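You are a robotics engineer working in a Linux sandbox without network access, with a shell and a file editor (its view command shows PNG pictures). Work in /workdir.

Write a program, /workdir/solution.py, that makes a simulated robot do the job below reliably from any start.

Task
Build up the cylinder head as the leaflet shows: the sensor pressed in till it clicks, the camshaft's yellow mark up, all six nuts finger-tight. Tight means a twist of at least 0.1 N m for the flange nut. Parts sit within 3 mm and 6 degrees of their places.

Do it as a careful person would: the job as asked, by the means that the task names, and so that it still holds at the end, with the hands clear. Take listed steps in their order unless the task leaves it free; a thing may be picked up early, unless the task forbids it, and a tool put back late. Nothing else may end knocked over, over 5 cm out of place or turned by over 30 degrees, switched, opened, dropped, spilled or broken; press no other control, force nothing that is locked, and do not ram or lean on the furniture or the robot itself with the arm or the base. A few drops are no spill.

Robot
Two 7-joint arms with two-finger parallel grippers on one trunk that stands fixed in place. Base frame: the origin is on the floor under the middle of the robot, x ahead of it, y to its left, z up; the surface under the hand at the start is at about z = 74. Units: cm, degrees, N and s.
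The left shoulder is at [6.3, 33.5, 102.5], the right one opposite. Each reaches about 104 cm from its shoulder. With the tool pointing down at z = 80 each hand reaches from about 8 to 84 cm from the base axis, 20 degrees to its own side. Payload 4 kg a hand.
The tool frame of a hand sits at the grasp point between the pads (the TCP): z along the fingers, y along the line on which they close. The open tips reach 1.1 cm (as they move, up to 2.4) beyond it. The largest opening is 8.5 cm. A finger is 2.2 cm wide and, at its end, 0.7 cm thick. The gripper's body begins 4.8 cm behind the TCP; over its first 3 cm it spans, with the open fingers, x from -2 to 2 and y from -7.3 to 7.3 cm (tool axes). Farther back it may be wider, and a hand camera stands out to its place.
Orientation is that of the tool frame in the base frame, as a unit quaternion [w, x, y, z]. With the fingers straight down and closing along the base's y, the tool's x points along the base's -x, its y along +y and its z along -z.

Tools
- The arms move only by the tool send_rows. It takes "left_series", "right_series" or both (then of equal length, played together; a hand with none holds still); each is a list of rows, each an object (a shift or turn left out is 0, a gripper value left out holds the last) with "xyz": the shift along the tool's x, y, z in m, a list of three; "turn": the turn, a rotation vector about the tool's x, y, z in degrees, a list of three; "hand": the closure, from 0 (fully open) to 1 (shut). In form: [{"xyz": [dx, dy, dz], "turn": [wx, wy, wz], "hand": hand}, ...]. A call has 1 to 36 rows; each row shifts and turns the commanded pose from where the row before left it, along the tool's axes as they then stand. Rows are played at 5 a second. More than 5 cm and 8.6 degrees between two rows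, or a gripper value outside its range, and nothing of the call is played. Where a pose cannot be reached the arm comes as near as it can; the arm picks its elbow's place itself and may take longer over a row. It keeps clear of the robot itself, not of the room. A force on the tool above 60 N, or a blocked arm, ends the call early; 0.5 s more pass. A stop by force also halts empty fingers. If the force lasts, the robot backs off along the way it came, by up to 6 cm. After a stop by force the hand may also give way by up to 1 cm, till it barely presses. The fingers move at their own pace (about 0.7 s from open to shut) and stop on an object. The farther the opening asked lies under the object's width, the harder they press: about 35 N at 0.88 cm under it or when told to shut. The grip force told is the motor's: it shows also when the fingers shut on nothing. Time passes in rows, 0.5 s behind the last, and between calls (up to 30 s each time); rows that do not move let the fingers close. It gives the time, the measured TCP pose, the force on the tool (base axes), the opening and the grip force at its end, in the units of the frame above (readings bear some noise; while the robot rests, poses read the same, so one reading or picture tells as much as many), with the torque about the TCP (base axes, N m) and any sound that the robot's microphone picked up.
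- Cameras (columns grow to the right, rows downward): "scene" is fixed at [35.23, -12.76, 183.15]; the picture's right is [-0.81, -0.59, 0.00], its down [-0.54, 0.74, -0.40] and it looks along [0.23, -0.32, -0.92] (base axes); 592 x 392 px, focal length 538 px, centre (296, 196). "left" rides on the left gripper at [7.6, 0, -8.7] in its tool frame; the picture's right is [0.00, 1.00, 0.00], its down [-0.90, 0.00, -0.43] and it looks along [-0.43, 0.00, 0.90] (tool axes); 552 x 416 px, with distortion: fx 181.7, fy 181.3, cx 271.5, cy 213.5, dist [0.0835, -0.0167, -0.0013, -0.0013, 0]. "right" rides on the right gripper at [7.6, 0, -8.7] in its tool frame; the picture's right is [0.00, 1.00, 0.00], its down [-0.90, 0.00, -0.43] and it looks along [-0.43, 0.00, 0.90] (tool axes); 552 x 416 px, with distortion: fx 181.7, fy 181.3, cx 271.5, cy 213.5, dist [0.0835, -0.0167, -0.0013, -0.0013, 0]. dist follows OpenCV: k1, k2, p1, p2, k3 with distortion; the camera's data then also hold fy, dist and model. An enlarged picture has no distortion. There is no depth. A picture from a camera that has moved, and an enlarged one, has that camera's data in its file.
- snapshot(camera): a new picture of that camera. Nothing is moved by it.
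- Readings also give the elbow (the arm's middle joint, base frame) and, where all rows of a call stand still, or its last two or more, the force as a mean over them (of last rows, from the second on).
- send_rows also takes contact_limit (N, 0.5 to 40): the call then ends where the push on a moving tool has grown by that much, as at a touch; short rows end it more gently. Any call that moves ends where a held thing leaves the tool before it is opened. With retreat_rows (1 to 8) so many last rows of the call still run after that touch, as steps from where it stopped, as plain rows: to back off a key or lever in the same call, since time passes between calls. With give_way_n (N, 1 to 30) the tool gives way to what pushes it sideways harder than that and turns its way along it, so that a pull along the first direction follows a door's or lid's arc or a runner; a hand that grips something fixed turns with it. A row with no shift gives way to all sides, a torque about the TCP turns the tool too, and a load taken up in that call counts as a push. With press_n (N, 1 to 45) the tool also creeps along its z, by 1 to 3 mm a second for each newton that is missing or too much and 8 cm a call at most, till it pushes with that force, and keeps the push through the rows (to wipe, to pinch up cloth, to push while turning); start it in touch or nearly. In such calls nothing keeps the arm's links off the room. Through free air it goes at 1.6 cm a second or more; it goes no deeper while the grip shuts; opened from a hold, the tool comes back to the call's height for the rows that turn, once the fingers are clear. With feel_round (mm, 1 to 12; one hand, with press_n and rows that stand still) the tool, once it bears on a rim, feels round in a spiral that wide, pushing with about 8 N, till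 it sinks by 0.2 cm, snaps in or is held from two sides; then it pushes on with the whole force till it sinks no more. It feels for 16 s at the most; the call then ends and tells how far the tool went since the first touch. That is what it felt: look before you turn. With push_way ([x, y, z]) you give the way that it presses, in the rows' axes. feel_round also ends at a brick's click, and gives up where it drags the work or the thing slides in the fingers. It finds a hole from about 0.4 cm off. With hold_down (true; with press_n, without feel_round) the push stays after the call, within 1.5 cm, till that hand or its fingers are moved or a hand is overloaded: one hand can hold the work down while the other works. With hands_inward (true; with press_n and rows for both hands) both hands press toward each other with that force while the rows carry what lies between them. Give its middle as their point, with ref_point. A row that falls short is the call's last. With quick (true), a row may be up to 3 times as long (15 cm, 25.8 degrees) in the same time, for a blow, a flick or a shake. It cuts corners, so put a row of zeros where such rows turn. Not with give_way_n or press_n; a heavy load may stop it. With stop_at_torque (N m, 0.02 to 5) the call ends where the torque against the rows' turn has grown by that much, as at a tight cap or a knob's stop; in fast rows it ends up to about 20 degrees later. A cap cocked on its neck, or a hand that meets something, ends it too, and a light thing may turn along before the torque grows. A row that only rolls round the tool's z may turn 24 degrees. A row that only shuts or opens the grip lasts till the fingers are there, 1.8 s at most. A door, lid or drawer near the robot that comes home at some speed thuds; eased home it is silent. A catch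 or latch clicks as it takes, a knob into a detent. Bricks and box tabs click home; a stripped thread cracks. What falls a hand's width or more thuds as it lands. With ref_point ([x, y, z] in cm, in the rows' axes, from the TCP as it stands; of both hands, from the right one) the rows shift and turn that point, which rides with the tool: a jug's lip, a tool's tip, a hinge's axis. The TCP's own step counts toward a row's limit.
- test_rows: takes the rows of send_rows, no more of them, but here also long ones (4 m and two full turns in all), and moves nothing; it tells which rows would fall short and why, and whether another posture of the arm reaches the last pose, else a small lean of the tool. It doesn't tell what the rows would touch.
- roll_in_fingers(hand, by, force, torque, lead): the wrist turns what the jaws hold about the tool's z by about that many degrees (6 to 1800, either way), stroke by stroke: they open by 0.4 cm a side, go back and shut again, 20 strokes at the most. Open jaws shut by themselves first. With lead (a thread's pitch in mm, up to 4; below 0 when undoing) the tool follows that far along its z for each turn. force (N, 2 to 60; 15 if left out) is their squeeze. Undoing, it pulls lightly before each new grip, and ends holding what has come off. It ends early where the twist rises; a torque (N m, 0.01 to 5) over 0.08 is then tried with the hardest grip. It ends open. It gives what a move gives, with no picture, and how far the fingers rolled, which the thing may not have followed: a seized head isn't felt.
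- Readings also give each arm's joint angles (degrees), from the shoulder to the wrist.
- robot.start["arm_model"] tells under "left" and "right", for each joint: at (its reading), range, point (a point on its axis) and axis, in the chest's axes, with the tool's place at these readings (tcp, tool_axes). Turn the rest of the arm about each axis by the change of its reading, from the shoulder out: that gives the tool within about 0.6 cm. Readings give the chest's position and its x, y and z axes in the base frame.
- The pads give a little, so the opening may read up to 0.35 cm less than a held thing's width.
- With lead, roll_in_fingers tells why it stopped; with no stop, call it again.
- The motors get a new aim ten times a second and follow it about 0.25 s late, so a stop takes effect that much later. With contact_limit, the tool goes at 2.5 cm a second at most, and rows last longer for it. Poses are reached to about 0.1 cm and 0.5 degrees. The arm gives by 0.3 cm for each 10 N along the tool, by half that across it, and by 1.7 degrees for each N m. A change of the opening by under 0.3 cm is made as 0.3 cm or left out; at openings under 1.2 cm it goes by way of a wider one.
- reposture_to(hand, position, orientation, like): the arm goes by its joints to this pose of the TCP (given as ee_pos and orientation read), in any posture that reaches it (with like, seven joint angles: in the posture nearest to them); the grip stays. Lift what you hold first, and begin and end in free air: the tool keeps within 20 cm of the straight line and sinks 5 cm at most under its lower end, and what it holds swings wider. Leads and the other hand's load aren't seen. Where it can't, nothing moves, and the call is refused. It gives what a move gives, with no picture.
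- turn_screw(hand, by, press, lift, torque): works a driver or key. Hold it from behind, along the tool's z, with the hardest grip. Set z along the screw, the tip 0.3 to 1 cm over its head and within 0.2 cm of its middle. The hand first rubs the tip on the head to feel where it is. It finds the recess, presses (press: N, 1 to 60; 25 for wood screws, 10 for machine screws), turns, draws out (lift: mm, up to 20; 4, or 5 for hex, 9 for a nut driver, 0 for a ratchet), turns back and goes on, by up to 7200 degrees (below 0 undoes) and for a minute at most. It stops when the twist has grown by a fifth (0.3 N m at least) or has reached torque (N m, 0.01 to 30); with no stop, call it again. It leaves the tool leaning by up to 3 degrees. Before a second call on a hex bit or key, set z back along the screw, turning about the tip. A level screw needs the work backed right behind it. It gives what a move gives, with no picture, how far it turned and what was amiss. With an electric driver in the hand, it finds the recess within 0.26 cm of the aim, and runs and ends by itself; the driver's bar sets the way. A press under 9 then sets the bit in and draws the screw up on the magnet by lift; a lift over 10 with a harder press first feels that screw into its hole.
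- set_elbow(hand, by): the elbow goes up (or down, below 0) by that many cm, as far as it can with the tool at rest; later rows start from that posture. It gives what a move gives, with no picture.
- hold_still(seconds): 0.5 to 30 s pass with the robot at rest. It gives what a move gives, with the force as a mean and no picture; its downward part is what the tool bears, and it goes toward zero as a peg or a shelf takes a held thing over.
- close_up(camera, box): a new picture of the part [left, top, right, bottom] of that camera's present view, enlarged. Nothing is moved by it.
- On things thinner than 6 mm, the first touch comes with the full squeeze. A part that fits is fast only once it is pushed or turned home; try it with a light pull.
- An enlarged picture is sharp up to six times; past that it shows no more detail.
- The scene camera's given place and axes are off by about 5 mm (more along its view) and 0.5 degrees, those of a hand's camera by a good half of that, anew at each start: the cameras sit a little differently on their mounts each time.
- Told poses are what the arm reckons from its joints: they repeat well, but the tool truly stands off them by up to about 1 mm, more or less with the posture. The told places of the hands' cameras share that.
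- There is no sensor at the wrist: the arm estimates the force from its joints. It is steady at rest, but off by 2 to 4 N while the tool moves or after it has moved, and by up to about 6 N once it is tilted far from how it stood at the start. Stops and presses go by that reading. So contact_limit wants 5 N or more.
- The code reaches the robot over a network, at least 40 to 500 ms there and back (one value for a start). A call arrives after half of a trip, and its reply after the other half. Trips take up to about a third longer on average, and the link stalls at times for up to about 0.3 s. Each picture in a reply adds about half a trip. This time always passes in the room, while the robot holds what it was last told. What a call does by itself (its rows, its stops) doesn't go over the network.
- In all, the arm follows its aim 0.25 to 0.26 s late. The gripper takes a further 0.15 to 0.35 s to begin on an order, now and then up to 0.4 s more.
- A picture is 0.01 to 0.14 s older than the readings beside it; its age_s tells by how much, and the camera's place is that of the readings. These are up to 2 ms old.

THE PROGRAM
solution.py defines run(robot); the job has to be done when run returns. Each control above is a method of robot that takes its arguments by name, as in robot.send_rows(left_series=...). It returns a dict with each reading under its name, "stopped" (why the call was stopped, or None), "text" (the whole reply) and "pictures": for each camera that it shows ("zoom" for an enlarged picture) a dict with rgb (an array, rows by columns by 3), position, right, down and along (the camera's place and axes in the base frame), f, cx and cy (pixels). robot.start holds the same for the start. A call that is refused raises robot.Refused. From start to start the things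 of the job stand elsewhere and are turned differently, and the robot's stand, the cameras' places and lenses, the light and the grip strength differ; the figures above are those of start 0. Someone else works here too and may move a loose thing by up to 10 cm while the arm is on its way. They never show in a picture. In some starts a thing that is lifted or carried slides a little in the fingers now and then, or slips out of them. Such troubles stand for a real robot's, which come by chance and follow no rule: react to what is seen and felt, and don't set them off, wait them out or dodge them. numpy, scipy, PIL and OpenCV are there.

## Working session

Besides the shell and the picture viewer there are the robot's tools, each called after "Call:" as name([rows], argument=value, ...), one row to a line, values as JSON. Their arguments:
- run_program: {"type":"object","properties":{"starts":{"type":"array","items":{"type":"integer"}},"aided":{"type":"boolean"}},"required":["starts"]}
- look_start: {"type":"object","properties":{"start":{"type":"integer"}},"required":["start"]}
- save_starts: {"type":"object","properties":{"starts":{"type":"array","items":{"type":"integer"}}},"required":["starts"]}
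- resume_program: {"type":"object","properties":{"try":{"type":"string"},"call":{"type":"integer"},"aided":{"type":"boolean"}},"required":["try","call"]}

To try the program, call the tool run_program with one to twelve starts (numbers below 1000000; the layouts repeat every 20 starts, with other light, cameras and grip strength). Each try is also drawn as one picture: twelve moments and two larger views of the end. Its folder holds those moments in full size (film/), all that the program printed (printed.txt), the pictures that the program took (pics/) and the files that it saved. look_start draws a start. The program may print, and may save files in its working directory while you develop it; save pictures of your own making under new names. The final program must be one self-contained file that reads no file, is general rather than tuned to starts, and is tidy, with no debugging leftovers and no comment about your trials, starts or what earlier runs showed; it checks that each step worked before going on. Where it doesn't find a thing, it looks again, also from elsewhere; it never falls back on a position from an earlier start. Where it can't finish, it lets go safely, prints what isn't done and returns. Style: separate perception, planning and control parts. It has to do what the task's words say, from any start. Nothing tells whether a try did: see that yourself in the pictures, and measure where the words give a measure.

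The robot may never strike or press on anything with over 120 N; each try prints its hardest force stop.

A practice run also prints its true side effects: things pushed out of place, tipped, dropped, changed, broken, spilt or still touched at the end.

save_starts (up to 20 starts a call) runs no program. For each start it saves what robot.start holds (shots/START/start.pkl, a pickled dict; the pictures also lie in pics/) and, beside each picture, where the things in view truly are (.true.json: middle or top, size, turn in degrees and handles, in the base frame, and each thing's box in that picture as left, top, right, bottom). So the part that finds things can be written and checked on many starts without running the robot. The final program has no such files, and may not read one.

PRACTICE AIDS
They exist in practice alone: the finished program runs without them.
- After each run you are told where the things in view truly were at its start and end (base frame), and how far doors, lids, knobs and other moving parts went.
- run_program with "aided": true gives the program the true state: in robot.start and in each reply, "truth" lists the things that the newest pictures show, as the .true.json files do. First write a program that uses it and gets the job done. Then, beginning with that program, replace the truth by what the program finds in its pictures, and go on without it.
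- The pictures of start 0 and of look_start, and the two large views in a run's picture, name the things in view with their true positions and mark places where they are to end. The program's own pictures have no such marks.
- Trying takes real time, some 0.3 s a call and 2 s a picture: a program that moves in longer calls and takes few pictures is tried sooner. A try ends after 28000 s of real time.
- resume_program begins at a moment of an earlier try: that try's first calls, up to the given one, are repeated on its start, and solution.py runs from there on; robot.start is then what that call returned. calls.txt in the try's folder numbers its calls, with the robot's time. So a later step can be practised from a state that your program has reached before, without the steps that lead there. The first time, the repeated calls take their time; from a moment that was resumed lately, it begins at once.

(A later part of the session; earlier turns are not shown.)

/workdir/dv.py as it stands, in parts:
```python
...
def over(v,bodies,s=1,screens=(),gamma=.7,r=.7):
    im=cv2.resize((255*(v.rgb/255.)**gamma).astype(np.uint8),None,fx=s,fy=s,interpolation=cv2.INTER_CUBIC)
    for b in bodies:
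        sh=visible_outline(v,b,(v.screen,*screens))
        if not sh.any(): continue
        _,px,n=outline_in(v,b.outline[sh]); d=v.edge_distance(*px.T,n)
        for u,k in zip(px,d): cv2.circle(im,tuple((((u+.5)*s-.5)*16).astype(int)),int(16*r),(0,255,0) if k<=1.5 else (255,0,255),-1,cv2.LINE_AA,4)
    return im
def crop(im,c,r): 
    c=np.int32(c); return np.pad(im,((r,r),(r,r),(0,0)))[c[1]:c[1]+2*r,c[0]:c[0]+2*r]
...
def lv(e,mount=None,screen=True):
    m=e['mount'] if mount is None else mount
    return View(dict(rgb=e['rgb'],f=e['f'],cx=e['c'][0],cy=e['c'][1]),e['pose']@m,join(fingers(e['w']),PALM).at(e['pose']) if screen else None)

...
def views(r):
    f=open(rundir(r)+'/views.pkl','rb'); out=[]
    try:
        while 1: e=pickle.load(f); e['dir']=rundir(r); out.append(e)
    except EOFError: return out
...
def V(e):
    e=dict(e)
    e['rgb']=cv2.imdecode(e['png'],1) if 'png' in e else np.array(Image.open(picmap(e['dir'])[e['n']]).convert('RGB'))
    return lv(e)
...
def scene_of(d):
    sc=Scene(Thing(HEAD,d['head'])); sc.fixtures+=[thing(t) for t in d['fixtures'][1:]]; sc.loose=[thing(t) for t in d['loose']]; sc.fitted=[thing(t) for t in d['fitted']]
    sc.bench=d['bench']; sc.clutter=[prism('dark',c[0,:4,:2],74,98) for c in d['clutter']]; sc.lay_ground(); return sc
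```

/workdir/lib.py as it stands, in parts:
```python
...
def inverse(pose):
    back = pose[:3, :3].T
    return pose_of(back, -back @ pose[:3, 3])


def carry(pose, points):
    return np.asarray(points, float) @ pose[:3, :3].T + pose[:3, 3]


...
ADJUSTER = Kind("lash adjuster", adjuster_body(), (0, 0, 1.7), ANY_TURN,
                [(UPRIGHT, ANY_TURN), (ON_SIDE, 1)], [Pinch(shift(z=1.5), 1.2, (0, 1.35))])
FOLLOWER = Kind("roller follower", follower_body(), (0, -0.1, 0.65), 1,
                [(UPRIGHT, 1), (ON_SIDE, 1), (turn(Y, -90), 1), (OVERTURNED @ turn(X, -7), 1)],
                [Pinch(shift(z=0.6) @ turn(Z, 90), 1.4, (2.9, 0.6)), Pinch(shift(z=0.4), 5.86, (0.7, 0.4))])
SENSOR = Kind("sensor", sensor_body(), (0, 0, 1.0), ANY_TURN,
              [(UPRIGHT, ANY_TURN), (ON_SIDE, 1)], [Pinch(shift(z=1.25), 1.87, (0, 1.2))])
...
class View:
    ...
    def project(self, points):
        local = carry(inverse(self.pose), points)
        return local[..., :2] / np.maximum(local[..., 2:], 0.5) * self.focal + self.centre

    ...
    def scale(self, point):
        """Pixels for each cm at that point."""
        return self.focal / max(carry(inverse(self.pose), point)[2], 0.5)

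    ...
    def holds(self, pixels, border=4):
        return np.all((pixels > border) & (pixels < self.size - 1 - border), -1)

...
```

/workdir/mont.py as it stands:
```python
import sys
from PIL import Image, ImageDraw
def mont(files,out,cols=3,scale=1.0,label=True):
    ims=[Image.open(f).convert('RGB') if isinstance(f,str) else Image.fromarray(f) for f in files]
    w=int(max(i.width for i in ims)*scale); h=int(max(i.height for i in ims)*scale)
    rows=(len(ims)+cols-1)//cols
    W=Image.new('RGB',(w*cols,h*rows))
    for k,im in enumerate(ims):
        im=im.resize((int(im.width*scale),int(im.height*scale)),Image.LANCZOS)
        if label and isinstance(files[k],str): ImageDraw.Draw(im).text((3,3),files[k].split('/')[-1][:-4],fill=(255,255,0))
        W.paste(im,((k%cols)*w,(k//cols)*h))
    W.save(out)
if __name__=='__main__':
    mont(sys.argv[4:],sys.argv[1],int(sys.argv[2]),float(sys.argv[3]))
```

Call:
run_program(starts=[1,2,5,8,9,11,13,14,15,19], aided=true)

```text
start 1: the program ran to its end; ended at 618 s after 343 calls; force stops 0; side effects: none; picture: runs/019_start1/film.png
truly, at the start (base frame, cm): lash adjuster middle [55.6, 2.0, 75.8], turned 35.0 degrees; roller follower middle [61.6, 39.7, 74.9], turned -119.0 degrees; lash adjuster middle [72.3, 34.9, 75.8], turned -56.0 degrees; roller follower middle [78.9, 26.6, 74.9], turned 131.0 degrees; lash adjuster middle [58.6, 31.6, 76.7], turned 37.0 degrees; roller follower middle [83.5, 9.3, 74.9], turned -72.0 degrees; lash adjuster middle [57.0, 12.8, 74.6], turned -97.0 degrees; roller follower middle [53.3, 13.2, 74.9], turned -138.0 degrees; camshaft middle [67.2, -26.3, 78.1], turned 180.0 degrees; bearing cap middle [83.2, -2.6, 74.9], turned -16.0 degrees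; bearing cap middle [69.5, -42.1, 74.9], turned 45.0 degrees; bearing cap middle [60.0, -38.9, 74.9], turned -136.0 degrees; flange nut middle [53.5, -35.4, 74.6], turned -53.0 degrees; flange nut middle [71.6, -51.6, 74.6], turned -175.0 degrees; flange nut middle [57.5, -44.5, 74.6], turned -90.0 degrees; flange nut middle [73.7, -47.8, 74.6], turned -2.0 degrees
truly, at the end (base frame, cm): lash adjuster middle [63.8, 3.4, 80.8], turned 127.0 degrees; roller follower middle [61.6, 39.7, 74.9], turned -119.0 degrees; lash adjuster middle [63.8, -0.1, 80.8], turned -147.0 degrees; roller follower middle [78.9, 26.6, 74.9], turned 131.0 degrees; lash adjuster middle [63.8, -7.0, 80.8], turned -58.0 degrees; roller follower middle [83.5, 9.3, 74.9], turned -72.0 degrees; lash adjuster middle [57.0, 12.8, 74.6], turned -97.0 degrees; roller follower middle [53.3, 13.2, 74.9], turned -138.0 degrees; camshaft middle [67.2, -26.3, 78.1], turned 180.0 degrees; bearing cap middle [83.2, -2.6, 74.9], turned -16.0 degrees; bearing cap middle [69.5, -42.1, 74.9], turned 45.0 degrees; bearing cap middle [60.0, -38.9, 74.9], turned -136.0 degrees; flange nut middle [53.5, -35.4, 74.6], turned -53.0 degrees; flange nut middle [71.6, -51.6, 74.6], turned -175.0 degrees; flange nut middle [57.5, -44.5, 74.6], turned -90.0 degrees; flange nut middle [73.7, -47.8, 74.6], turned -2.0 degrees
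Mishap: there is no way to take the lash adjuster.
Mishap: there is no way to take the lash adjuster.
Mishap: there is no way to take the lash adjuster.
Mishap: there is no way to take the lash adjuster.
Mishap: there is no way to take the lash adjuster.
Mishap: there is no way to take the lash adjuster.
Mishap: there is no way to take the lash adjuster.
Mishap: there is no way to take the lash adjuster.
Mishap: there is no way to take the lash adjuster.
Mishap: there is no way to take the lash adjuster.
Mishap: there is no way to take the lash adjuster.
Mishap: there is no way to take the lash adjuster.
Mishap: there is no way to take the lash adjuster.
Mishap: there is no way to take the lash adjuster.
Mishap: there is no way to take the lash adjuster.
Mishap: there is no way to take the lash adjuster.
Mishap: there is no way to take the lash adjuster.
Mishap: there is no way to take the lash adjuster.
Mishap: there is no way to take the lash adjuster.
Mishap: there is no way to take the lash adjuster.
Mishap: there is no way to take the lash adjuster.
Mishap: there is no way to take the lash adjuster.
Mishap: there is no way to take the lash adjuster.
Mishap: there is no way to take the lash adjuster.
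Mishap: there is no way to take the lash adjuster.
Giving up: there is no way to take the lash adjuster. Not done: 1 x lash adjuster, 4 x roller follower, 1 x sensor, 1 x camshaft, 3 x bearing cap, 6 x flange nut

start 2: the program ran to its end; ended at 592 s after 346 calls; force stops 0; side effects: none; picture: runs/019_start2/film.png
truly, at the start (base frame, cm): lash adjuster middle [65.5, 24.3, 74.6], turned -2.0 degrees; roller follower middle [53.6, 14.5, 74.9], turned -161.0 degrees; lash adjuster middle [62.8, 39.8, 76.7], turned 100.0 degrees; roller follower middle [51.2, 35.2, 74.9], turned 21.0 degrees; lash adjuster middle [54.3, 23.9, 75.8], turned 157.0 degrees; roller follower middle [57.8, 1.9, 74.9], turned -3.0 degrees; lash adjuster middle [61.4, 28.9, 76.7], turned 121.0 degrees; roller follower middle [77.7, 37.4, 74.9], turned 5.0 degrees; camshaft middle [73.7, -17.4, 78.1], turned -164.0 degrees; bearing cap middle [82.5, 11.1, 74.9], turned 175.0 degrees; bearing cap middle [63.0, -33.4, 74.9], turned -162.0 degrees; bearing cap middle [68.6, -33.1, 74.9], turned 19.0 degrees; flange nut middle [79.8, -27.7, 74.6], turned -121.0 degrees; flange nut middle [57.5, -23.9, 74.6], turned -113.0 degrees; flange nut middle [53.2, 0.6, 74.6], turned 163.0 degrees; flange nut middle [52.8, -7.6, 74.6], turned 96.0 degrees
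truly, at the end (base frame, cm): lash adjuster middle [65.5, 24.3, 74.6], turned -2.0 degrees; roller follower middle [53.6, 14.5, 74.9], turned -161.0 degrees; lash adjuster middle [63.8, 3.0, 80.8], turned 7.0 degrees; roller follower middle [51.2, 35.2, 74.9], turned 21.0 degrees; lash adjuster middle [63.8, 13.5, 80.8], turned -169.0 degrees; roller follower middle [57.8, 1.9, 74.9], turned -3.0 degrees; lash adjuster middle [63.8, -0.6, 80.8], turned 33.0 degrees; roller follower middle [77.7, 37.4, 74.9], turned 5.0 degrees; camshaft middle [73.7, -17.4, 78.1], turned -164.0 degrees; bearing cap middle [82.5, 11.1, 74.9], turned 175.0 degrees; bearing cap middle [63.0, -33.4, 74.9], turned -162.0 degrees; bearing cap middle [68.6, -33.1, 74.9], turned 19.0 degrees; flange nut middle [79.8, -27.7, 74.6], turned -121.0 degrees; flange nut middle [57.5, -23.9, 74.6], turned -113.0 degrees; flange nut middle [53.2, 0.6, 74.6], turned 163.0 degrees; flange nut middle [52.8, -7.6, 74.6], turned 96.0 degrees
Mishap: there is no way to take the lash adjuster.
Mishap: there is no way to take the lash adjuster.
Mishap: there is no way to take the lash adjuster.
Mishap: there is no way to take the lash adjuster.
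Mishap: there is no way to take the lash adjuster.
Mishap: there is no way to take the lash adjuster.
Mishap: there is no way to take the lash adjuster.
Mishap: there is no way to take the lash adjuster.
Mishap: there is no way to take the lash adjuster.
Mishap: there is no way to take the lash adjuster.
Mishap: there is no way to take the lash adjuster.
Mishap: there is no way to take the lash adjuster.
Mishap: there is no way to take the lash adjuster.
Mishap: there is no way to take the lash adjuster.
Mishap: there is no way to take the lash adjuster.
Mishap: there is no way to take the lash adjuster.
Mishap: there is no way to take the lash adjuster.
Mishap: there is no way to take the lash adjuster.
Mishap: there is no way to take the lash adjuster.
Mishap: there is no way to take the lash adjuster.
Mishap: there is no way to take the lash adjuster.
Mishap: there is no way to take the lash adjuster.
Mishap: there is no way to take the lash adjuster.
Mishap: there is no way to take the lash adjuster.
Mishap: there is no way to take the lash adjuster.
Giving up: there is no way to take the lash adjuster. Not done: 1 x lash adjuster, 4 x roller follower, 1 x sensor, 1 x camshaft, 3 x bearing cap, 6 x flange nut

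start 5: the program ran to its end; ended at 907 s after 552 calls; force stops 0; side effects: none; picture: runs/019_start5/film.png
truly, at the start (base frame, cm): lash adjuster middle [51.4, 63.9, 75.8], turned -34.0 degrees; roller follower middle [34.1, 78.0, 74.9], turned 170.0 degrees; lash adjuster middle [35.8, 42.6, 75.8], turned 96.0 degrees; roller follower middle [63.3, 59.0, 74.9], turned 86.0 degrees; lash adjuster middle [64.1, 51.0, 75.8], turned -143.0 degrees; roller follower middle [51.3, 35.8, 74.9], turned 72.0 degrees; lash adjuster middle [24.7, 73.8, 75.8], turned -136.0 degrees; roller follower middle [24.2, 59.7, 75.6], turned -84.0 degrees; camshaft middle [73.2, 29.0, 78.1], turned -135.0 degrees; bearing cap middle [82.1, 2.8, 74.9], turned 114.0 degrees; bearing cap middle [96.4, 26.0, 74.9], turned -154.0 degrees; bearing cap middle [75.0, 45.6, 74.9], turned -47.0 degrees; flange nut middle [57.6, 27.8, 74.6], turned 38.0 degrees; flange nut middle [69.4, 50.6, 74.6], turned -59.0 degrees; flange nut middle [75.9, 20.7, 74.6], turned -128.0 degrees; flange nut middle [72.2, 17.6, 74.6], turned -29.0 degrees
truly, at the end (base frame, cm): lash adjuster middle [51.4, 63.9, 75.8], turned -34.0 degrees; roller follower middle [34.1, 78.0, 74.9], turned 170.0 degrees; lash adjuster middle [35.8, 42.6, 75.8], turned 96.0 degrees; roller follower middle [63.3, 59.0, 74.9], turned 86.0 degrees; lash adjuster middle [64.1, 51.0, 75.8], turned -143.0 degrees; roller follower middle [51.3, 35.8, 74.9], turned 72.0 degrees; lash adjuster middle [28.3, 73.4, 74.6], turned -143.0 degrees; roller follower middle [24.2, 59.7, 75.6], turned -84.0 degrees; camshaft middle [73.2, 29.0, 78.1], turned -135.0 degrees; bearing cap middle [82.1, 2.8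, 74.9], turned 114.0 degrees; bearing cap middle [96.4, 26.0, 74.9], turned -154.0 degrees; bearing cap middle [75.0, 45.6, 74.9], turned -47.0 degrees; flange nut middle [57.6, 27.8, 74.6], turned 38.0 degrees; flange nut middle [69.4, 50.6, 74.6], turned -59.0 degrees; flange nut middle [75.9, 20.7, 74.6], turned -128.0 degrees; flange nut middle [72.2, 17.6, 74.6], turned -29.0 degrees
Mishap: the lash adjuster does not go into its place.
Mishap: the lash adjuster does not go into its place.
Mishap: the lash adjuster does not go into its place.
Mishap: the lash adjuster does not go into its place.
Mishap: the lash adjuster does not go into its place.
Mishap: the lash adjuster does not go into its place.
Mishap: the lash adjuster does not go into its place.
Mishap: the lash adjuster does not go into its place.
Mishap: the lash adjuster does not go into its place.
Mishap: the lash adjuster does not go into its place.
Mishap: the lash adjuster does not go into its place.
Mishap: the lash adjuster does not go into its place.
Mishap: the lash adjuster does not go into its place.
Mishap: the lash adjuster does not go into its place.
Mishap: the lash adjuster does not go into its place.
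Mishap: the lash adjuster does not go into its place.
Mishap: the lash adjuster does not go into its place.
Mishap: the lash adjuster does not go into its place.
Mishap: the lash adjuster does not go into its place.
Mishap: the lash adjuster does not go into its place.
Mishap: the lash adjuster does not go into its place.
Mishap: the lash adjuster does not go into its place.
Mishap: the lash adjuster does not go into its place.
Mishap: there is no place to set the lash adjuster down.
Mishap: there is no place to set the lash adjuster down.
Giving up: there is no place to set the lash adjuster down. Not done: 4 x lash adjuster, 4 x roller follower, 1 x sensor, 1 x camshaft, 3 x bearing cap, 6 x flange nut

start 8: the program ran to its end; ended at 2017 s after 522 calls; force stops 0; side effects: none; picture: runs/019_start8/film.png
truly, at the start (base frame, cm): lash adjuster middle [53.5, -24.1, 75.8], turned 25.0 degrees; roller follower middle [60.0, -27.1, 75.5], turned 176.0 degrees; lash adjuster middle [57.1, -21.6, 75.8], turned -37.0 degrees; roller follower middle [78.2, -4.3, 74.9], turned -128.0 degrees; lash adjuster middle [69.4, -37.9, 75.8], turned 103.0 degrees; roller follower middle [46.7, -28.6, 74.9], turned -49.0 degrees; lash adjuster middle [64.5, -9.5, 75.8], turned -114.0 degrees; roller follower middle [89.5, -29.4, 74.9], turned 90.0 degrees; camshaft middle [37.4, -58.3, 78.1], turned 137.0 degrees; bearing cap middle [18.8, -78.2, 74.9], turned -147.0 degrees; bearing cap middle [37.5, -75.0, 74.9], turned 57.0 degrees; bearing cap middle [53.3, -59.5, 74.9], turned 95.0 degrees; flange nut middle [17.1, -68.1, 74.6], turned -34.0 degrees; flange nut middle [57.7, -52.9, 74.6], turned -78.0 degrees; flange nut middle [21.7,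 -57.4, 74.6], turned -66.0 degrees; flange nut middle [41.3, -33.7, 74.6], turned 101.0 degrees
truly, at the end (base frame, cm): lash adjuster middle [52.2, -38.0, 80.8], turned 52.0 degrees; roller follower middle [53.7, -39.6, 83.1], turned -135.0 degrees; lash adjuster middle [44.8, -45.5, 80.8], turned 14.0 degrees; roller follower middle [56.2, -37.1, 83.1], turned -135.0 degrees; lash adjuster middle [54.7, -35.6, 80.8], turned 146.0 degrees; roller follower middle [48.8, -44.5, 83.1], turned -135.0 degrees; lash adjuster middle [47.2, -43.0, 80.8], turned -84.0 degrees; roller follower middle [46.3, -47.0, 83.1], turned -134.0 degrees; camshaft middle [52.1, -41.2, 85.3], turned -135.0 degrees; bearing cap middle [43.8, -49.5, 86.2], turned -135.0 degrees; bearing cap middle [58.7, -34.7, 86.2], turned -135.0 degrees; bearing cap middle [51.2, -42.1, 86.2], turned -135.0 degrees; flange nut middle [42.1, -47.8, 87.6], turned 44.0 degrees; flange nut middle [53.0, -43.8, 87.6], turned -75.0 degrees; flange nut middle [57.0, -33.0, 87.6], turned -25.0 degrees; flange nut middle [45.5, -51.2, 87.6], turned 95.0 degrees
Mishap: the roller follower does not go into its place.
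Mishap: the fingers did not close on the camshaft.
Mishap: stopped in row 6 (right hand): the held thing left the tool; the commanded pose is now the measured one.

start 9: the program ran to its end; ended at 1108 s after 553 calls; force stops 0; side effects: none; picture: runs/019_start9/film.png
truly, at the start (base frame, cm): lash adjuster middle [75.6, -26.6, 75.8], turned 173.0 degrees; roller follower middle [61.0, -23.3, 75.8], turned 109.0 degrees; lash adjuster middle [44.1, -30.6, 75.8], turned 0.0 degrees; roller follower middle [59.8, -35.7, 75.7], turned 122.0 degrees; lash adjuster middle [62.9, -46.8, 75.8], turned -106.0 degrees; roller follower middle [49.0, -28.0, 74.9], turned 170.0 degrees; lash adjuster middle [66.3, -36.9, 75.8], turned 91.0 degrees; roller follower middle [39.3, -38.5, 74.9], turned 160.0 degrees; camshaft middle [35.3, -68.9, 78.1], turned 124.0 degrees; bearing cap middle [26.1, -90.0, 74.9], turned 153.0 degrees; bearing cap middle [51.8, -59.9, 74.9], turned 88.0 degrees; bearing cap middle [10.5, -72.3, 74.9], turned -59.0 degrees; flange nut middle [34.1, -42.8, 74.6], turned 111.0 degrees; flange nut middle [48.6, -67.4, 74.6], turned 115.0 degrees; flange nut middle [17.9, -68.6, 74.6], turned -132.0 degrees; flange nut middle [20.4, -55.5, 74.6], turned 59.0 degrees
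truly, at the end (base frame, cm): lash adjuster middle [43.7, -46.5, 80.8], turned -147.0 degrees; roller follower middle [61.0, -23.3, 75.8], turned 109.0 degrees; lash adjuster middle [48.6, -41.6, 80.8], turned 47.0 degrees; roller follower middle [50.2, -43.1, 83.1], turned -135.0 degrees; lash adjuster middle [51.1, -39.1, 80.8], turned -33.0 degrees; roller follower middle [52.7, -40.6, 83.1], turned -135.0 degrees; lash adjuster middle [41.2, -49.0, 80.8], turned 92.0 degrees; roller follower middle [45.3, -48.0, 83.1], turned -135.0 degrees; camshaft middle [35.3, -68.9, 78.1], turned 124.0 degrees; bearing cap middle [26.1, -90.0, 74.9], turned 153.0 degrees; bearing cap middle [51.8, -59.9, 74.9], turned 88.0 degrees; bearing cap middle [10.5, -72.3, 74.9], turned -59.0 degrees; flange nut middle [34.1, -42.8, 74.6], turned 111.0 degrees; flange nut middle [48.6, -67.4, 74.6], turned 115.0 degrees; flange nut middle [17.9, -68.6, 74.6], turned -132.0 degrees; flange nut middle [20.4, -55.5, 74.6], turned 59.0 degrees
Mishap: the roller follower does not go into its place.
Mishap: the roller follower does not go into its place.
Mishap: there is no way to take the roller follower.
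Mishap: there is no way to take the roller follower.
Mishap: there is no way to take the roller follower.
Mishap: there is no way to take the roller follower.
Mishap: there is no way to take the roller follower.
Mishap: there is no way to take the roller follower.
Mishap: there is no way to take the roller follower.
Mishap: there is no way to take the roller follower.
Mishap: there is no way to take the roller follower.
Mishap: there is no way to take the roller follower.
Mishap: there is no way to take the roller follower.
Mishap: there is no way to take the roller follower.
Mishap: there is no way to take the roller follower.
Mishap: there is no way to take the roller follower.
Mishap: there is no way to take the roller follower.
Mishap: there is no way to take the roller follower.
Mishap: there is no way to take the roller follower.
Mishap: there is no way to take the roller follower.
Mishap: there is no way to take the roller follower.
Mishap: there is no way to take the roller follower.
Mishap: there is no way to take the roller follower.
Mishap: there is no way to take the roller follower.
Mishap: there is no way to take the roller follower.
Giving up: there is no way to take the roller follower. Not done: 1 x roller follower, 1 x sensor, 1 x camshaft, 3 x bearing cap, 6 x flange nut

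start 11: the program ran to its end; ended at 2641 s after 1481 calls; force stops 0; side effects: none; picture: runs/019_start11/film.png
truly, at the start (base frame, cm): lash adjuster middle [52.0, 1.0, 75.8], turned 178.0 degrees; roller follower middle [53.8, 15.8, 74.9], turned -10.0 degrees; lash adjuster middle [83.2, 3.4, 75.8], turned 116.0 degrees; roller follower middle [81.9, 18.2, 74.9], turned 89.0 degrees; lash adjuster middle [52.5, 21.6, 75.8], turned -48.0 degrees; roller follower middle [78.9, 44.2, 74.9], turned -128.0 degrees; lash adjuster middle [53.8, 6.8, 75.8], turned -153.0 degrees; roller follower middle [82.3, 9.7, 74.9], turned -126.0 degrees; camshaft middle [66.3, -21.0, 78.1], turned -179.0 degrees; bearing cap middle [74.0, -49.6, 74.9], turned 40.0 degrees; bearing cap middle [59.5, -48.2, 74.9], turned 74.0 degrees; bearing cap middle [56.7, -35.7, 74.9], turned 70.0 degrees; flange nut middle [50.4, -29.9, 74.6], turned 142.0 degrees; flange nut middle [76.9, -8.1, 74.6], turned 3.0 degrees; flange nut middle [76.3, -28.4, 74.6], turned -37.0 degrees; flange nut middle [86.7, -23.5, 74.6], turned -124.0 degrees
truly, at the end (base frame, cm): lash adjuster middle [63.8, -2.0, 80.8], turned -125.0 degrees; roller follower middle [66.0, -5.6, 83.1], turned -91.0 degrees; lash adjuster middle [63.8, -5.5, 80.8], turned 45.0 degrees; roller follower middle [66.0, 4.9, 83.1], turned -90.0 degrees; lash adjuster middle [63.8, 8.5, 80.8], turned -9.0 degrees; roller follower middle [66.0, 8.5, 83.1], turned -90.0 degrees; lash adjuster middle [63.8, 5.0, 80.8], turned -107.0 degrees; roller follower middle [66.0, -2.0, 83.1], turned -90.0 degrees; camshaft middle [66.3, -21.0, 78.1], turned -179.0 degrees; bearing cap middle [74.0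, -49.6, 74.9], turned 40.0 degrees; bearing cap middle [59.5, -48.2, 74.9], turned 74.0 degrees; bearing cap middle [56.7, -35.7, 74.9], turned 70.0 degrees; flange nut middle [50.4, -29.9, 74.6], turned 142.0 degrees; flange nut middle [76.9, -8.1, 74.6], turned 3.0 degrees; flange nut middle [76.3, -28.4, 74.6], turned -37.0 degrees; flange nut middle [86.7, -23.5, 74.6], turned -124.0 degrees
Mishap: the roller follower does not go into its place.
Mishap: no further camshaft is to be seen.
Mishap: no further camshaft is to be seen.
Mishap: no further camshaft is to be seen.
Mishap: no further camshaft is to be seen.
Mishap: no further camshaft is to be seen.
Mishap: no further camshaft is to be seen.
Mishap: no further camshaft is to be seen.
Mishap: no further camshaft is to be seen.
Mishap: no further camshaft is to be seen.
Mishap: no further camshaft is to be seen.
Mishap: no further camshaft is to be seen.
Mishap: no further camshaft is to be seen.
Mishap: no further camshaft is to be seen.
Mishap: no further camshaft is to be seen.
Mishap: no further camshaft is to be seen.
Mishap: no further camshaft is to be seen.
Mishap: no further camshaft is to be seen.
Mishap: no further camshaft is to be seen.
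Mishap: no further camshaft is to be seen.
Mishap: no further camshaft is to be seen.
Mishap: no further camshaft is to be seen.
Mishap: no further camshaft is to be seen.
Mishap: no further camshaft is to be seen.
Mishap: no further camshaft is to be seen.
Giving up: no further camshaft is to be seen. Not done: 1 x camshaft, 3 x bearing cap, 6 x flange nut

start 13: the program ran to its end; ended at 915 s after 508 calls; force stops 0; side effects: none; picture: runs/019_start13/film.png
truly, at the start (base frame, cm): lash adjuster middle [86.1, 29.9, 75.8], turned -126.0 degrees; roller follower middle [65.6, 17.2, 75.7], turned -81.0 degrees; lash adjuster middle [77.0, 17.4, 75.8], turned 133.0 degrees; roller follower middle [54.0, 6.1, 74.9], turned -178.0 degrees; lash adjuster middle [59.1, 46.6, 75.8], turned -12.0 degrees; roller follower middle [56.9, 7.8, 74.7], turned -179.0 degrees; lash adjuster middle [57.8, 43.1, 75.8], turned -107.0 degrees; roller follower middle [79.0, 0.0, 74.9], turned 140.0 degrees; camshaft middle [71.0, -21.3, 78.1], turned 175.0 degrees; bearing cap middle [69.4, -38.3, 74.9], turned 20.0 degrees; bearing cap middle [84.2, -33.1, 74.9], turned -39.0 degrees; bearing cap middle [62.7, -44.1, 74.9], turned 126.0 degrees; flange nut middle [52.8, -2.9, 74.6], turned -159.0 degrees; flange nut middle [54.2, -20.5, 74.6], turned 36.0 degrees; flange nut middle [64.7, -32.5, 74.6], turned 164.0 degrees; flange nut middle [53.6, -40.0, 74.6], turned 16.0 degrees
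truly, at the end (base frame, cm): lash adjuster middle [63.8, 8.5, 80.8], turned -78.0 degrees; roller follower middle [65.9, 5.0, 83.1], turned -90.0 degrees; lash adjuster middle [63.8, 5.0, 80.8], turned 57.0 degrees; roller follower middle [66.0, 8.4, 83.1], turned -90.0 degrees; lash adjuster middle [63.8, -5.5, 80.8], turned -147.0 degrees; roller follower middle [56.9, 7.8, 74.7], turned -179.0 degrees; lash adjuster middle [63.8, -2.0, 80.8], turned 146.0 degrees; roller follower middle [65.9, -2.0, 83.1], turned -89.0 degrees; camshaft middle [71.0, -21.3, 78.1], turned 175.0 degrees; bearing cap middle [69.4, -38.3, 74.9], turned 20.0 degrees; bearing cap middle [84.2, -33.1, 74.9], turned -39.0 degrees; bearing cap middle [62.7, -44.1, 74.9], turned 126.0 degrees; flange nut middle [52.8, -2.7, 74.6], turned -158.0 degrees; flange nut middle [54.2, -20.5, 74.6], turned 36.0 degrees; flange nut middle [64.7, -32.5, 74.6], turned 164.0 degrees; flange nut middle [53.6, -40.0, 74.6], turned 16.0 degrees
Mishap: the roller follower does not go into its place.
Mishap: there is no way to take the roller follower.
Mishap: there is no way to take the roller follower.
Mishap: there is no way to take the roller follower.
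Mishap: there is no way to take the roller follower.
Mishap: there is no way to take the roller follower.
Mishap: there is no way to take the roller follower.
Mishap: there is no way to take the roller follower.
Mishap: there is no way to take the roller follower.
Mishap: there is no way to take the roller follower.
Mishap: there is no way to take the roller follower.
Mishap: there is no way to take the roller follower.
Mishap: there is no way to take the roller follower.
Mishap: there is no way to take the roller follower.
Mishap: there is no way to take the roller follower.
Mishap: there is no way to take the roller follower.
Mishap: there is no way to take the roller follower.
Mishap: there is no way to take the roller follower.
Mishap: there is no way to take the roller follower.
Mishap: there is no way to take the roller follower.
Mishap: there is no way to take the roller follower.
Mishap: there is no way to take the roller follower.
Mishap: there is no way to take the roller follower.
Mishap: there is no way to take the roller follower.
Mishap: there is no way to take the roller follower.
Giving up: there is no way to take the roller follower. Not done: 1 x roller follower, 1 x sensor, 1 x camshaft, 3 x bearing cap, 6 x flange nut

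start 14: the program ran to its end; ended at 1044 s after 590 calls; force stops 0; side effects: none; picture: runs/019_start14/film.png
truly, at the start (base frame, cm): lash adjuster middle [66.8, -47.9, 75.8], turned 142.0 degrees; roller follower middle [69.7, -53.4, 74.9], turned -20.0 degrees; lash adjuster middle [50.6, -61.8, 75.8], turned -156.0 degrees; roller follower middle [61.5, -21.0, 75.4], turned 6.0 degrees; lash adjuster middle [51.6, -29.6, 75.8], turned 147.0 degrees; roller follower middle [86.4, -39.9, 74.9], turned 15.0 degrees; lash adjuster middle [48.3, -34.0, 75.8], turned -39.0 degrees; roller follower middle [57.8, -63.2, 74.9], turned -63.0 degrees; camshaft middle [38.2, -66.3, 78.1], turned 135.0 degrees; bearing cap middle [17.9, -82.6, 74.9], turned -149.0 degrees; bearing cap middle [15.5, -65.4, 74.9], turned 118.0 degrees; bearing cap middle [7.8, -79.6, 74.9], turned -78.0 degrees; flange nut middle [32.9, -44.9, 74.6], turned 23.0 degrees; flange nut middle [44.2, -81.3, 74.6], turned 32.0 degrees; flange nut middle [23.0, -65.6, 74.6], turned -150.0 degrees; flange nut middle [22.6, -59.2, 74.6], turned 44.0 degrees
truly, at the end (base frame, cm): lash adjuster middle [54.7, -42.6, 80.8], turned -170.0 degrees; roller follower middle [48.8, -51.6, 83.1], turned -135.0 degrees; lash adjuster middle [44.8, -52.5, 80.8], turned -55.0 degrees; roller follower middle [56.2, -44.2, 83.1], turned -134.0 degrees; lash adjuster middle [47.2, -50.1, 80.8], turned -169.0 degrees; roller follower middle [46.3, -54.1, 83.1], turned -135.0 degrees; lash adjuster middle [52.2, -45.1, 80.8], turned 12.0 degrees; roller follower middle [53.7, -46.6, 83.1], turned -136.0 degrees; camshaft middle [38.2, -66.3, 78.1], turned 135.0 degrees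; bearing cap middle [17.9, -82.6, 74.9], turned -149.0 degrees; bearing cap middle [15.5, -65.4, 74.9], turned 118.0 degrees; bearing cap middle [7.8, -79.6, 74.9], turned -78.0 degrees; flange nut middle [32.9, -44.9, 74.6], turned 23.0 degrees; flange nut middle [44.2, -81.3, 74.6], turned 32.0 degrees; flange nut middle [23.0, -65.6, 74.6], turned -150.0 degrees; flange nut middle [22.6, -59.2, 74.6], turned 44.0 degrees
Mishap: no lash adjuster stays to be taken.
Mishap: no lash adjuster stays to be taken.
Mishap: the roller follower is not where it was.
Mishap: there is no way to take the sensor.
Mishap: there is no way to take the sensor.
Mishap: there is no way to take the sensor.
Mishap: there is no way to take the sensor.
Mishap: there is no way to take the sensor.
Mishap: there is no way to take the sensor.
Mishap: there is no way to take the sensor.
Mishap: there is no way to take the sensor.
Mishap: there is no way to take the sensor.
Mishap: there is no way to take the sensor.
Mishap: there is no way to take the sensor.
Mishap: there is no way to take the sensor.
Mishap: there is no way to take the sensor.
Mishap: there is no way to take the sensor.
Mishap: there is no way to take the sensor.
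Mishap: there is no way to take the sensor.
Mishap: there is no way to take the sensor.
Mishap: there is no way to take the sensor.
Mishap: there is no way to take the sensor.
Mishap: there is no way to take the sensor.
Mishap: there is no way to take the sensor.
Mishap: there is no way to take the sensor.
Giving up: there is no way to take the sensor. Not done: 1 x sensor, 1 x camshaft, 3 x bearing cap, 6 x flange nut

start 15: the program ran to its end; ended at 923 s after 414 calls; force stops 0; side effects: none; picture: runs/019_start15/film.png
truly, at the start (base frame, cm): lash adjuster middle [52.5, 12.7, 75.8], turned 77.0 degrees; roller follower middle [55.6, 42.7, 74.9], turned -126.0 degrees; lash adjuster middle [52.8, 29.7, 76.7], turned 180.0 degrees; roller follower middle [76.7, 3.9, 74.9], turned 19.0 degrees; lash adjuster middle [76.9, 36.0, 75.8], turned -90.0 degrees; roller follower middle [55.8, 1.3, 74.9], turned 156.0 degrees; lash adjuster middle [62.6, 44.1, 75.8], turned -89.0 degrees; roller follower middle [58.7, 25.5, 75.8], turned 32.0 degrees; camshaft middle [68.5, -21.8, 78.1], turned 178.0 degrees; bearing cap middle [82.1, -13.2, 74.9], turned -65.0 degrees; bearing cap middle [55.2, -44.3, 74.9], turned 45.0 degrees; bearing cap middle [69.6, -44.0, 74.9], turned -28.0 degrees; flange nut middle [54.9, -4.8, 74.6], turned -68.0 degrees; flange nut middle [75.5, -37.4, 74.6], turned -82.0 degrees; flange nut middle [57.0, -33.4, 74.6], turned -38.0 degrees; flange nut middle [68.4, -30.5, 74.6], turned -11.0 degrees
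truly, at the end (base frame, cm): lash adjuster middle [63.8, 5.0, 80.8], turned 115.0 degrees; roller follower middle [65.9, -2.1, 83.1], turned -90.0 degrees; lash adjuster middle [63.8, 8.5, 80.8], turned -145.0 degrees; roller follower middle [76.7, 3.9, 74.9], turned 19.0 degrees; lash adjuster middle [63.8, -2.0, 80.8], turned 174.0 degrees; roller follower middle [66.0, 8.4, 83.1], turned -90.0 degrees; lash adjuster middle [63.8, -5.6, 80.8], turned 169.0 degrees; roller follower middle [65.9, 5.0, 83.1], turned -91.0 degrees; camshaft middle [68.5, -21.8, 78.1], turned 178.0 degrees; bearing cap middle [82.1, -13.2, 74.9], turned -65.0 degrees; bearing cap middle [55.2, -44.3, 74.9], turned 45.0 degrees; bearing cap middle [69.6, -44.0, 74.9], turned -28.0 degrees; flange nut middle [54.9, -4.8, 74.6], turned -68.0 degrees; flange nut middle [75.5, -37.4, 74.6], turned -82.0 degrees; flange nut middle [57.0, -33.4, 74.6], turned -38.0 degrees; flange nut middle [68.4, -30.5, 74.6], turned -11.0 degrees
Mishap: there is no way to take the roller follower.
Mishap: there is no way to take the roller follower.
Mishap: there is no way to take the roller follower.
Mishap: there is no way to take the roller follower.
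Mishap: there is no way to take the roller follower.
Mishap: there is no way to take the roller follower.
Mishap: there is no way to take the roller follower.
Mishap: there is no way to take the roller follower.
Mishap: there is no way to take the roller follower.
Mishap: there is no way to take the roller follower.
Mishap: there is no way to take the roller follower.
Mishap: there is no way to take the roller follower.
Mishap: there is no way to take the roller follower.
Mishap: there is no way to take the roller follower.
Mishap: there is no way to take the roller follower.
Mishap: there is no way to take the roller follower.
Mishap: there is no way to take the roller follower.
Mishap: there is no way to take the roller follower.
Mishap: there is no way to take the roller follower.
Mishap: there is no way to take the roller follower.
Mishap: there is no way to take the roller follower.
Mishap: there is no way to take the roller follower.
Mishap: there is no way to take the roller follower.
Mishap: there is no way to take the roller follower.
Mishap: there is no way to take the roller follower.
Giving up: there is no way to take the roller follower. Not done: 1 x roller follower, 1 x sensor, 1 x camshaft, 3 x bearing cap, 6 x flange nut

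start 19: the program ran to its end; ended at 517 s after 277 calls; force stops 0; side effects: none; picture: runs/019_start19/film.png
truly, at the start (base frame, cm): lash adjuster middle [80.5, 16.7, 75.8], turned 94.0 degrees; roller follower middle [67.4, 8.5, 75.5], turned 157.0 degrees; lash adjuster middle [55.7, 5.9, 75.8], turned -16.0 degrees; roller follower middle [83.3, -4.5, 74.9], turned -43.0 degrees; lash adjuster middle [72.0, 4.7, 76.6], turned -90.0 degrees; roller follower middle [77.6, 23.7, 74.9], turned 51.0 degrees; lash adjuster middle [59.9, 9.5, 74.6], turned 0.0 degrees; roller follower middle [58.3, 35.0, 74.9], turned 91.0 degrees; camshaft middle [70.1, -31.2, 78.1], turned -170.0 degrees; bearing cap middle [72.8, -53.4, 74.9], turned -75.0 degrees; bearing cap middle [80.4, -16.9, 74.9], turned 41.0 degrees; bearing cap middle [74.0, -43.7, 74.9], turned -163.0 degrees; flange nut middle [53.2, -18.5, 74.6], turned 108.0 degrees; flange nut middle [59.9, -45.4, 74.6], turned -80.0 degrees; flange nut middle [54.8, -41.9, 74.6], turned -33.0 degrees; flange nut middle [68.2, -58.8, 74.6], turned -21.0 degrees
truly, at the end (base frame, cm): lash adjuster middle [63.8, -5.0, 80.8], turned 23.0 degrees; roller follower middle [67.4, 8.5, 75.5], turned 157.0 degrees; lash adjuster middle [63.8, -1.5, 80.8], turned 56.0 degrees; roller follower middle [83.3, -4.5, 74.9], turned -43.0 degrees; lash adjuster middle [72.0, 4.7, 76.6], turned -90.0 degrees; roller follower middle [77.6, 23.7, 74.9], turned 51.0 degrees; lash adjuster middle [59.9, 9.5, 74.6], turned 0.0 degrees; roller follower middle [58.3, 35.0, 74.9], turned 91.0 degrees; camshaft middle [70.1, -31.2, 78.1], turned -170.0 degrees; bearing cap middle [72.8, -53.4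, 74.9], turned -75.0 degrees; bearing cap middle [80.4, -16.9, 74.9], turned 41.0 degrees; bearing cap middle [74.0, -43.7, 74.9], turned -163.0 degrees; flange nut middle [53.2, -18.5, 74.6], turned 108.0 degrees; flange nut middle [59.9, -45.4, 74.6], turned -80.0 degrees; flange nut middle [54.8, -41.9, 74.6], turned -33.0 degrees; flange nut middle [68.2, -58.8, 74.6], turned -21.0 degrees
Mishap: there is no way to take the lash adjuster.
Mishap: there is no way to take the lash adjuster.
Mishap: there is no way to take the lash adjuster.
Mishap: there is no way to take the lash adjuster.
Mishap: there is no way to take the lash adjuster.
Mishap: there is no way to take the lash adjuster.
Mishap: there is no way to take the lash adjuster.
Mishap: there is no way to take the lash adjuster.
Mishap: there is no way to take the lash adjuster.
Mishap: there is no way to take the lash adjuster.
Mishap: there is no way to take the lash adjuster.
Mishap: there is no way to take the lash adjuster.
Mishap: there is no way to take the lash adjuster.
Mishap: there is no way to take the lash adjuster.
Mishap: there is no way to take the lash adjuster.
Mishap: there is no way to take the lash adjuster.
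Mishap: there is no way to take the lash adjuster.
Mishap: there is no way to take the lash adjuster.
Mishap: there is no way to take the lash adjuster.
Mishap: there is no way to take the lash adjuster.
Mishap: there is no way to take the lash adjuster.
Mishap: there is no way to take the lash adjuster.
Mishap: there is no way to take the lash adjuster.
Mishap: there is no way to take the lash adjuster.
Mishap: there is no way to take the lash adjuster.
Giving up: there is no way to take the lash adjuster. Not done: 2 x lash adjuster, 4 x roller follower, 1 x sensor, 1 x camshaft, 3 x bearing cap, 6 x flange nut
```

```bash
cd /workdir
for s in 1 2 5 8 9 11 13 14 15 19; do echo "== $s"; grep -E "SURVEY|SLID|END|left the tool|thud" runs/019_start$s/log.txt | cut -c1-260 | head -8; done
```

```text
== 1
[  23   44.6] SURVEY [66.07, -3.48, 74.0] -90.06 {'head': 1, 'leaflet': 1, 'tray': 1, 'block': 1, 'rest': 1, 'cap': 3, 'follower': 4, 'adjuster': 4, 'nut': 6, 'sensor': 1, 'camshaft': 1} clutter [] cal [True, True] cpu 10
[ 343  618.1] END real 622 cpu 115
== 2
[  24   45.9] SURVEY [65.9, 6.5, 74.0] -90.1 {'head': 1, 'leaflet': 1, 'tray': 1, 'rest': 1, 'block': 1, 'cap': 3, 'nut': 6, 'follower': 4, 'sensor': 1, 'adjuster': 4, 'camshaft': 1} clutter [] cal [True, True] cpu 10
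[ 346  591.6] END real 613 cpu 118
== 5
[  27   49.8] SURVEY [57.47, 44.96, 74.0] -45.25 {'head': 1, 'leaflet': 1, 'tray': 1, 'block': 1, 'rest': 1, 'sensor': 1, 'follower': 3, 'adjuster': 3, 'camshaft': 1, 'cap': 5, 'nut': 7} clutter [] cal [True, True] cpu 19
[  37   83.4]   inhand SLID s 0.84 [0.48, -0.0, -0.98, 0.56, -0.5, 0.01] true-fit [0.2, 0.04, 0.91] tilt 0
[ 545  887.9]   inhand SLID s 0.93 [0.29, 0.01, -0.45, 0.38, -1.26, 0.04] true-fit [0.1, 0.05, 1.11] tilt 1
[ 552  906.3]    . send_rows l 10  [-37.84, -15.28, 37.51] F [1.3, -2.2, 1.5] w 8.51  {'heard': 'thud'}
[ 552  906.3] END real 882 cpu 43
== 8
[  24   38.5] SURVEY [51.18, -42.17, 74.0] -135.06 {'head': 1, 'leaflet': 1, 'tray': 1, 'rest': 1, 'block': 1, 'cap': 3, 'sensor': 1, 'nut': 6, 'follower': 5, 'adjuster': 4, 'camshaft': 1} clutter [[13.37, 27.99, 12.0]] cal [True, True] cpu 10
[ 389  925.8]    . send_rows r 15  [25.71, 8.26, 13.65] F [-0.5, -0.4, -1.9] w 0.0 stopped in row 6 (right hand): the held thing left the tool; 
[ 389  925.8] TROUBLE travel stopped in row 6 (right hand): the held thing left the tool; the commanded pose is now the measured one
[ 522 2016.8] END real 1949 cpu 73
== 9
[  23   37.1] SURVEY [47.66, -45.65, 74.0] -135.0 {'head': 1, 'leaflet': 1, 'rest': 1, 'block': 1, 'tray': 1, 'cap': 3, 'nut': 6, 'sensor': 1, 'adjuster': 6, 'follower': 2, 'camshaft': 1} clutter [[-28.65, 35.71, 12.0]] cal [True, True] cpu 11
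[ 553 1107.8] END real 1265 cpu 318
== 11
[  26   48.1] SURVEY [66.02, 1.38, 74.0] -90.1 {'head': 1, 'leaflet': 1, 'tray': 1, 'block': 1, 'rest': 1, 'follower': 9, 'nut': 6, 'adjuster': 5, 'sensor': 1, 'cap': 4} clutter [] cal [True, True] cpu 15
[1481 2640.9] END real 2559 cpu 468
== 13
[  25   44.8] SURVEY [65.93, 1.53, 74.0] -90.05 {'head': 1, 'leaflet': 1, 'tray': 1, 'rest': 1, 'block': 1, 'follower': 4, 'adjuster': 4, 'nut': 5, 'sensor': 1, 'camshaft': 1, 'cap': 3} clutter [] cal [True, True] cpu 10
[ 508  914.5] END real 1156 cpu 320
== 14
[  24   37.0] SURVEY [51.23, -49.11, 74.0] -135.08 {'head': 1, 'leaflet': 1, 'tray': 1, 'rest': 1, 'block': 1, 'follower': 4, 'nut': 6, 'adjuster': 4, 'sensor': 1, 'camshaft': 1, 'cap': 3} clutter [[22.19, 29.66, 12.0]] cal [True, True] cpu 11
[ 590 1044.2] END real 1013 cpu 158
== 15
[  25   50.6] SURVEY [65.94, 1.52, 74.0] -90.13 {'head': 1, 'leaflet': 1, 'tray': 1, 'rest': 1, 'block': 1, 'follower': 7, 'cap': 3, 'sensor': 1, 'nut': 6, 'adjuster': 4, 'camshaft': 1} clutter [] cal [True, True] cpu 12
[ 414  922.7] END real 1099 cpu 298
== 19
[  24   47.9] SURVEY [65.89, -8.55, 74.0] -90.03 {'head': 1, 'leaflet': 1, 'tray': 1, 'rest': 1, 'block': 1, 'follower': 6, 'cap': 3, 'sensor': 2, 'adjuster': 4, 'nut': 6, 'camshaft': 1} clutter [] cal [True, True] cpu 11
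[ 277  517.3] END real 529 cpu 115
```

```bash
cd /workdir; export OMP_NUM_THREADS=1; cat > a8.py <<'E'
from dv import *
np.set_printoptions(suppress=True,precision=2,linewidth=200)
I=[]
for s,k in ((1,ADJUSTER),(2,ADJUSTER),(19,ADJUSTER),(9,FOLLOWER),(13,FOLLOWER),(15,FOLLOWER),(14,SENSOR)):
    L=views(f'019_start{s}'); sc=scene_of(L[-1]['scene'])
    for t in sc.loose:
        if t.kind is k:
            print(s,carry(inverse(sc.head.pose),t.middle),(inverse(sc.head.pose)@t.pose)[:3,:3].T.round(2).tolist(),round(t.support,2))
            def sco(e):
                v=lv(dict(e,rgb=np.zeros((416,552,3),np.uint8)),screen=False); return v.scale(t.middle)*v.holds(v.project(t.middle),60)
            e=max(L,key=sco); v=V(e); z=26/v.scale(t.middle)
            I.append(crop(over(v,[x.body for x in sc.loose],z,screens=[sc.head.body],r=.4),v.project(t.middle)*z,200))
mont(I,'v/a.png',4,1)
E
python3 a8.py
```

```text
1 [-16.37  -8.92   0.59] [[0.0, 0.0, -1.0], [1.0, -0.09, 0.0], [-0.09, -1.0, -0.0]] 0.56
2 [-17.74  -0.49   0.58] [[0.0, 0.0, -1.0], [-0.02, -1.0, -0.0], [-1.0, 0.02, -0.0]] 0.85
19 [23.6  10.5   2.21] [[-0.36, 0.93, 0.0], [-0.93, -0.36, -0.0], [-0.0, -0.0, 1.0]] 0.39
19 [-17.94  -6.07   0.59] [[0.0, 0.0, -1.0], [-0.0, -1.0, -0.0], [-1.0, 0.0, -0.0]] 0.85
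9 [23.64 -1.3   3.48] [[-0.99, 0.12, 0.0], [0.12, 0.98, 0.17], [0.02, 0.17, -0.98]] 0.44
13 [-6.16 -8.89  0.8 ] [[0.0, -0.01, 1.0], [-0.99, -0.12, 0.0], [0.12, -0.99, -0.01]] 0.86
15 [23.75 12.    3.93] [[0.0, 0.0, -1.0], [-0.12, 0.99, 0.0], [0.99, 0.12, 0.0]] 0.39
15 [24.68 16.19  1.29] [[0.31, -0.95, -0.02], [-0.94, -0.31, 0.11], [-0.11, -0.01, -0.99]] 0.38
15 [-2.4  10.68  0.65] [[-0.32, 0.95, -0.0], [-0.95, -0.32, -0.0], [-0.0, 0.0, 1.0]] 0.78
14 [-45.06   6.56   0.93] [[-0.0, -0.0, -1.0], [0.75, -0.67, -0.0], [-0.67, -0.75, 0.0]] 0.81
```

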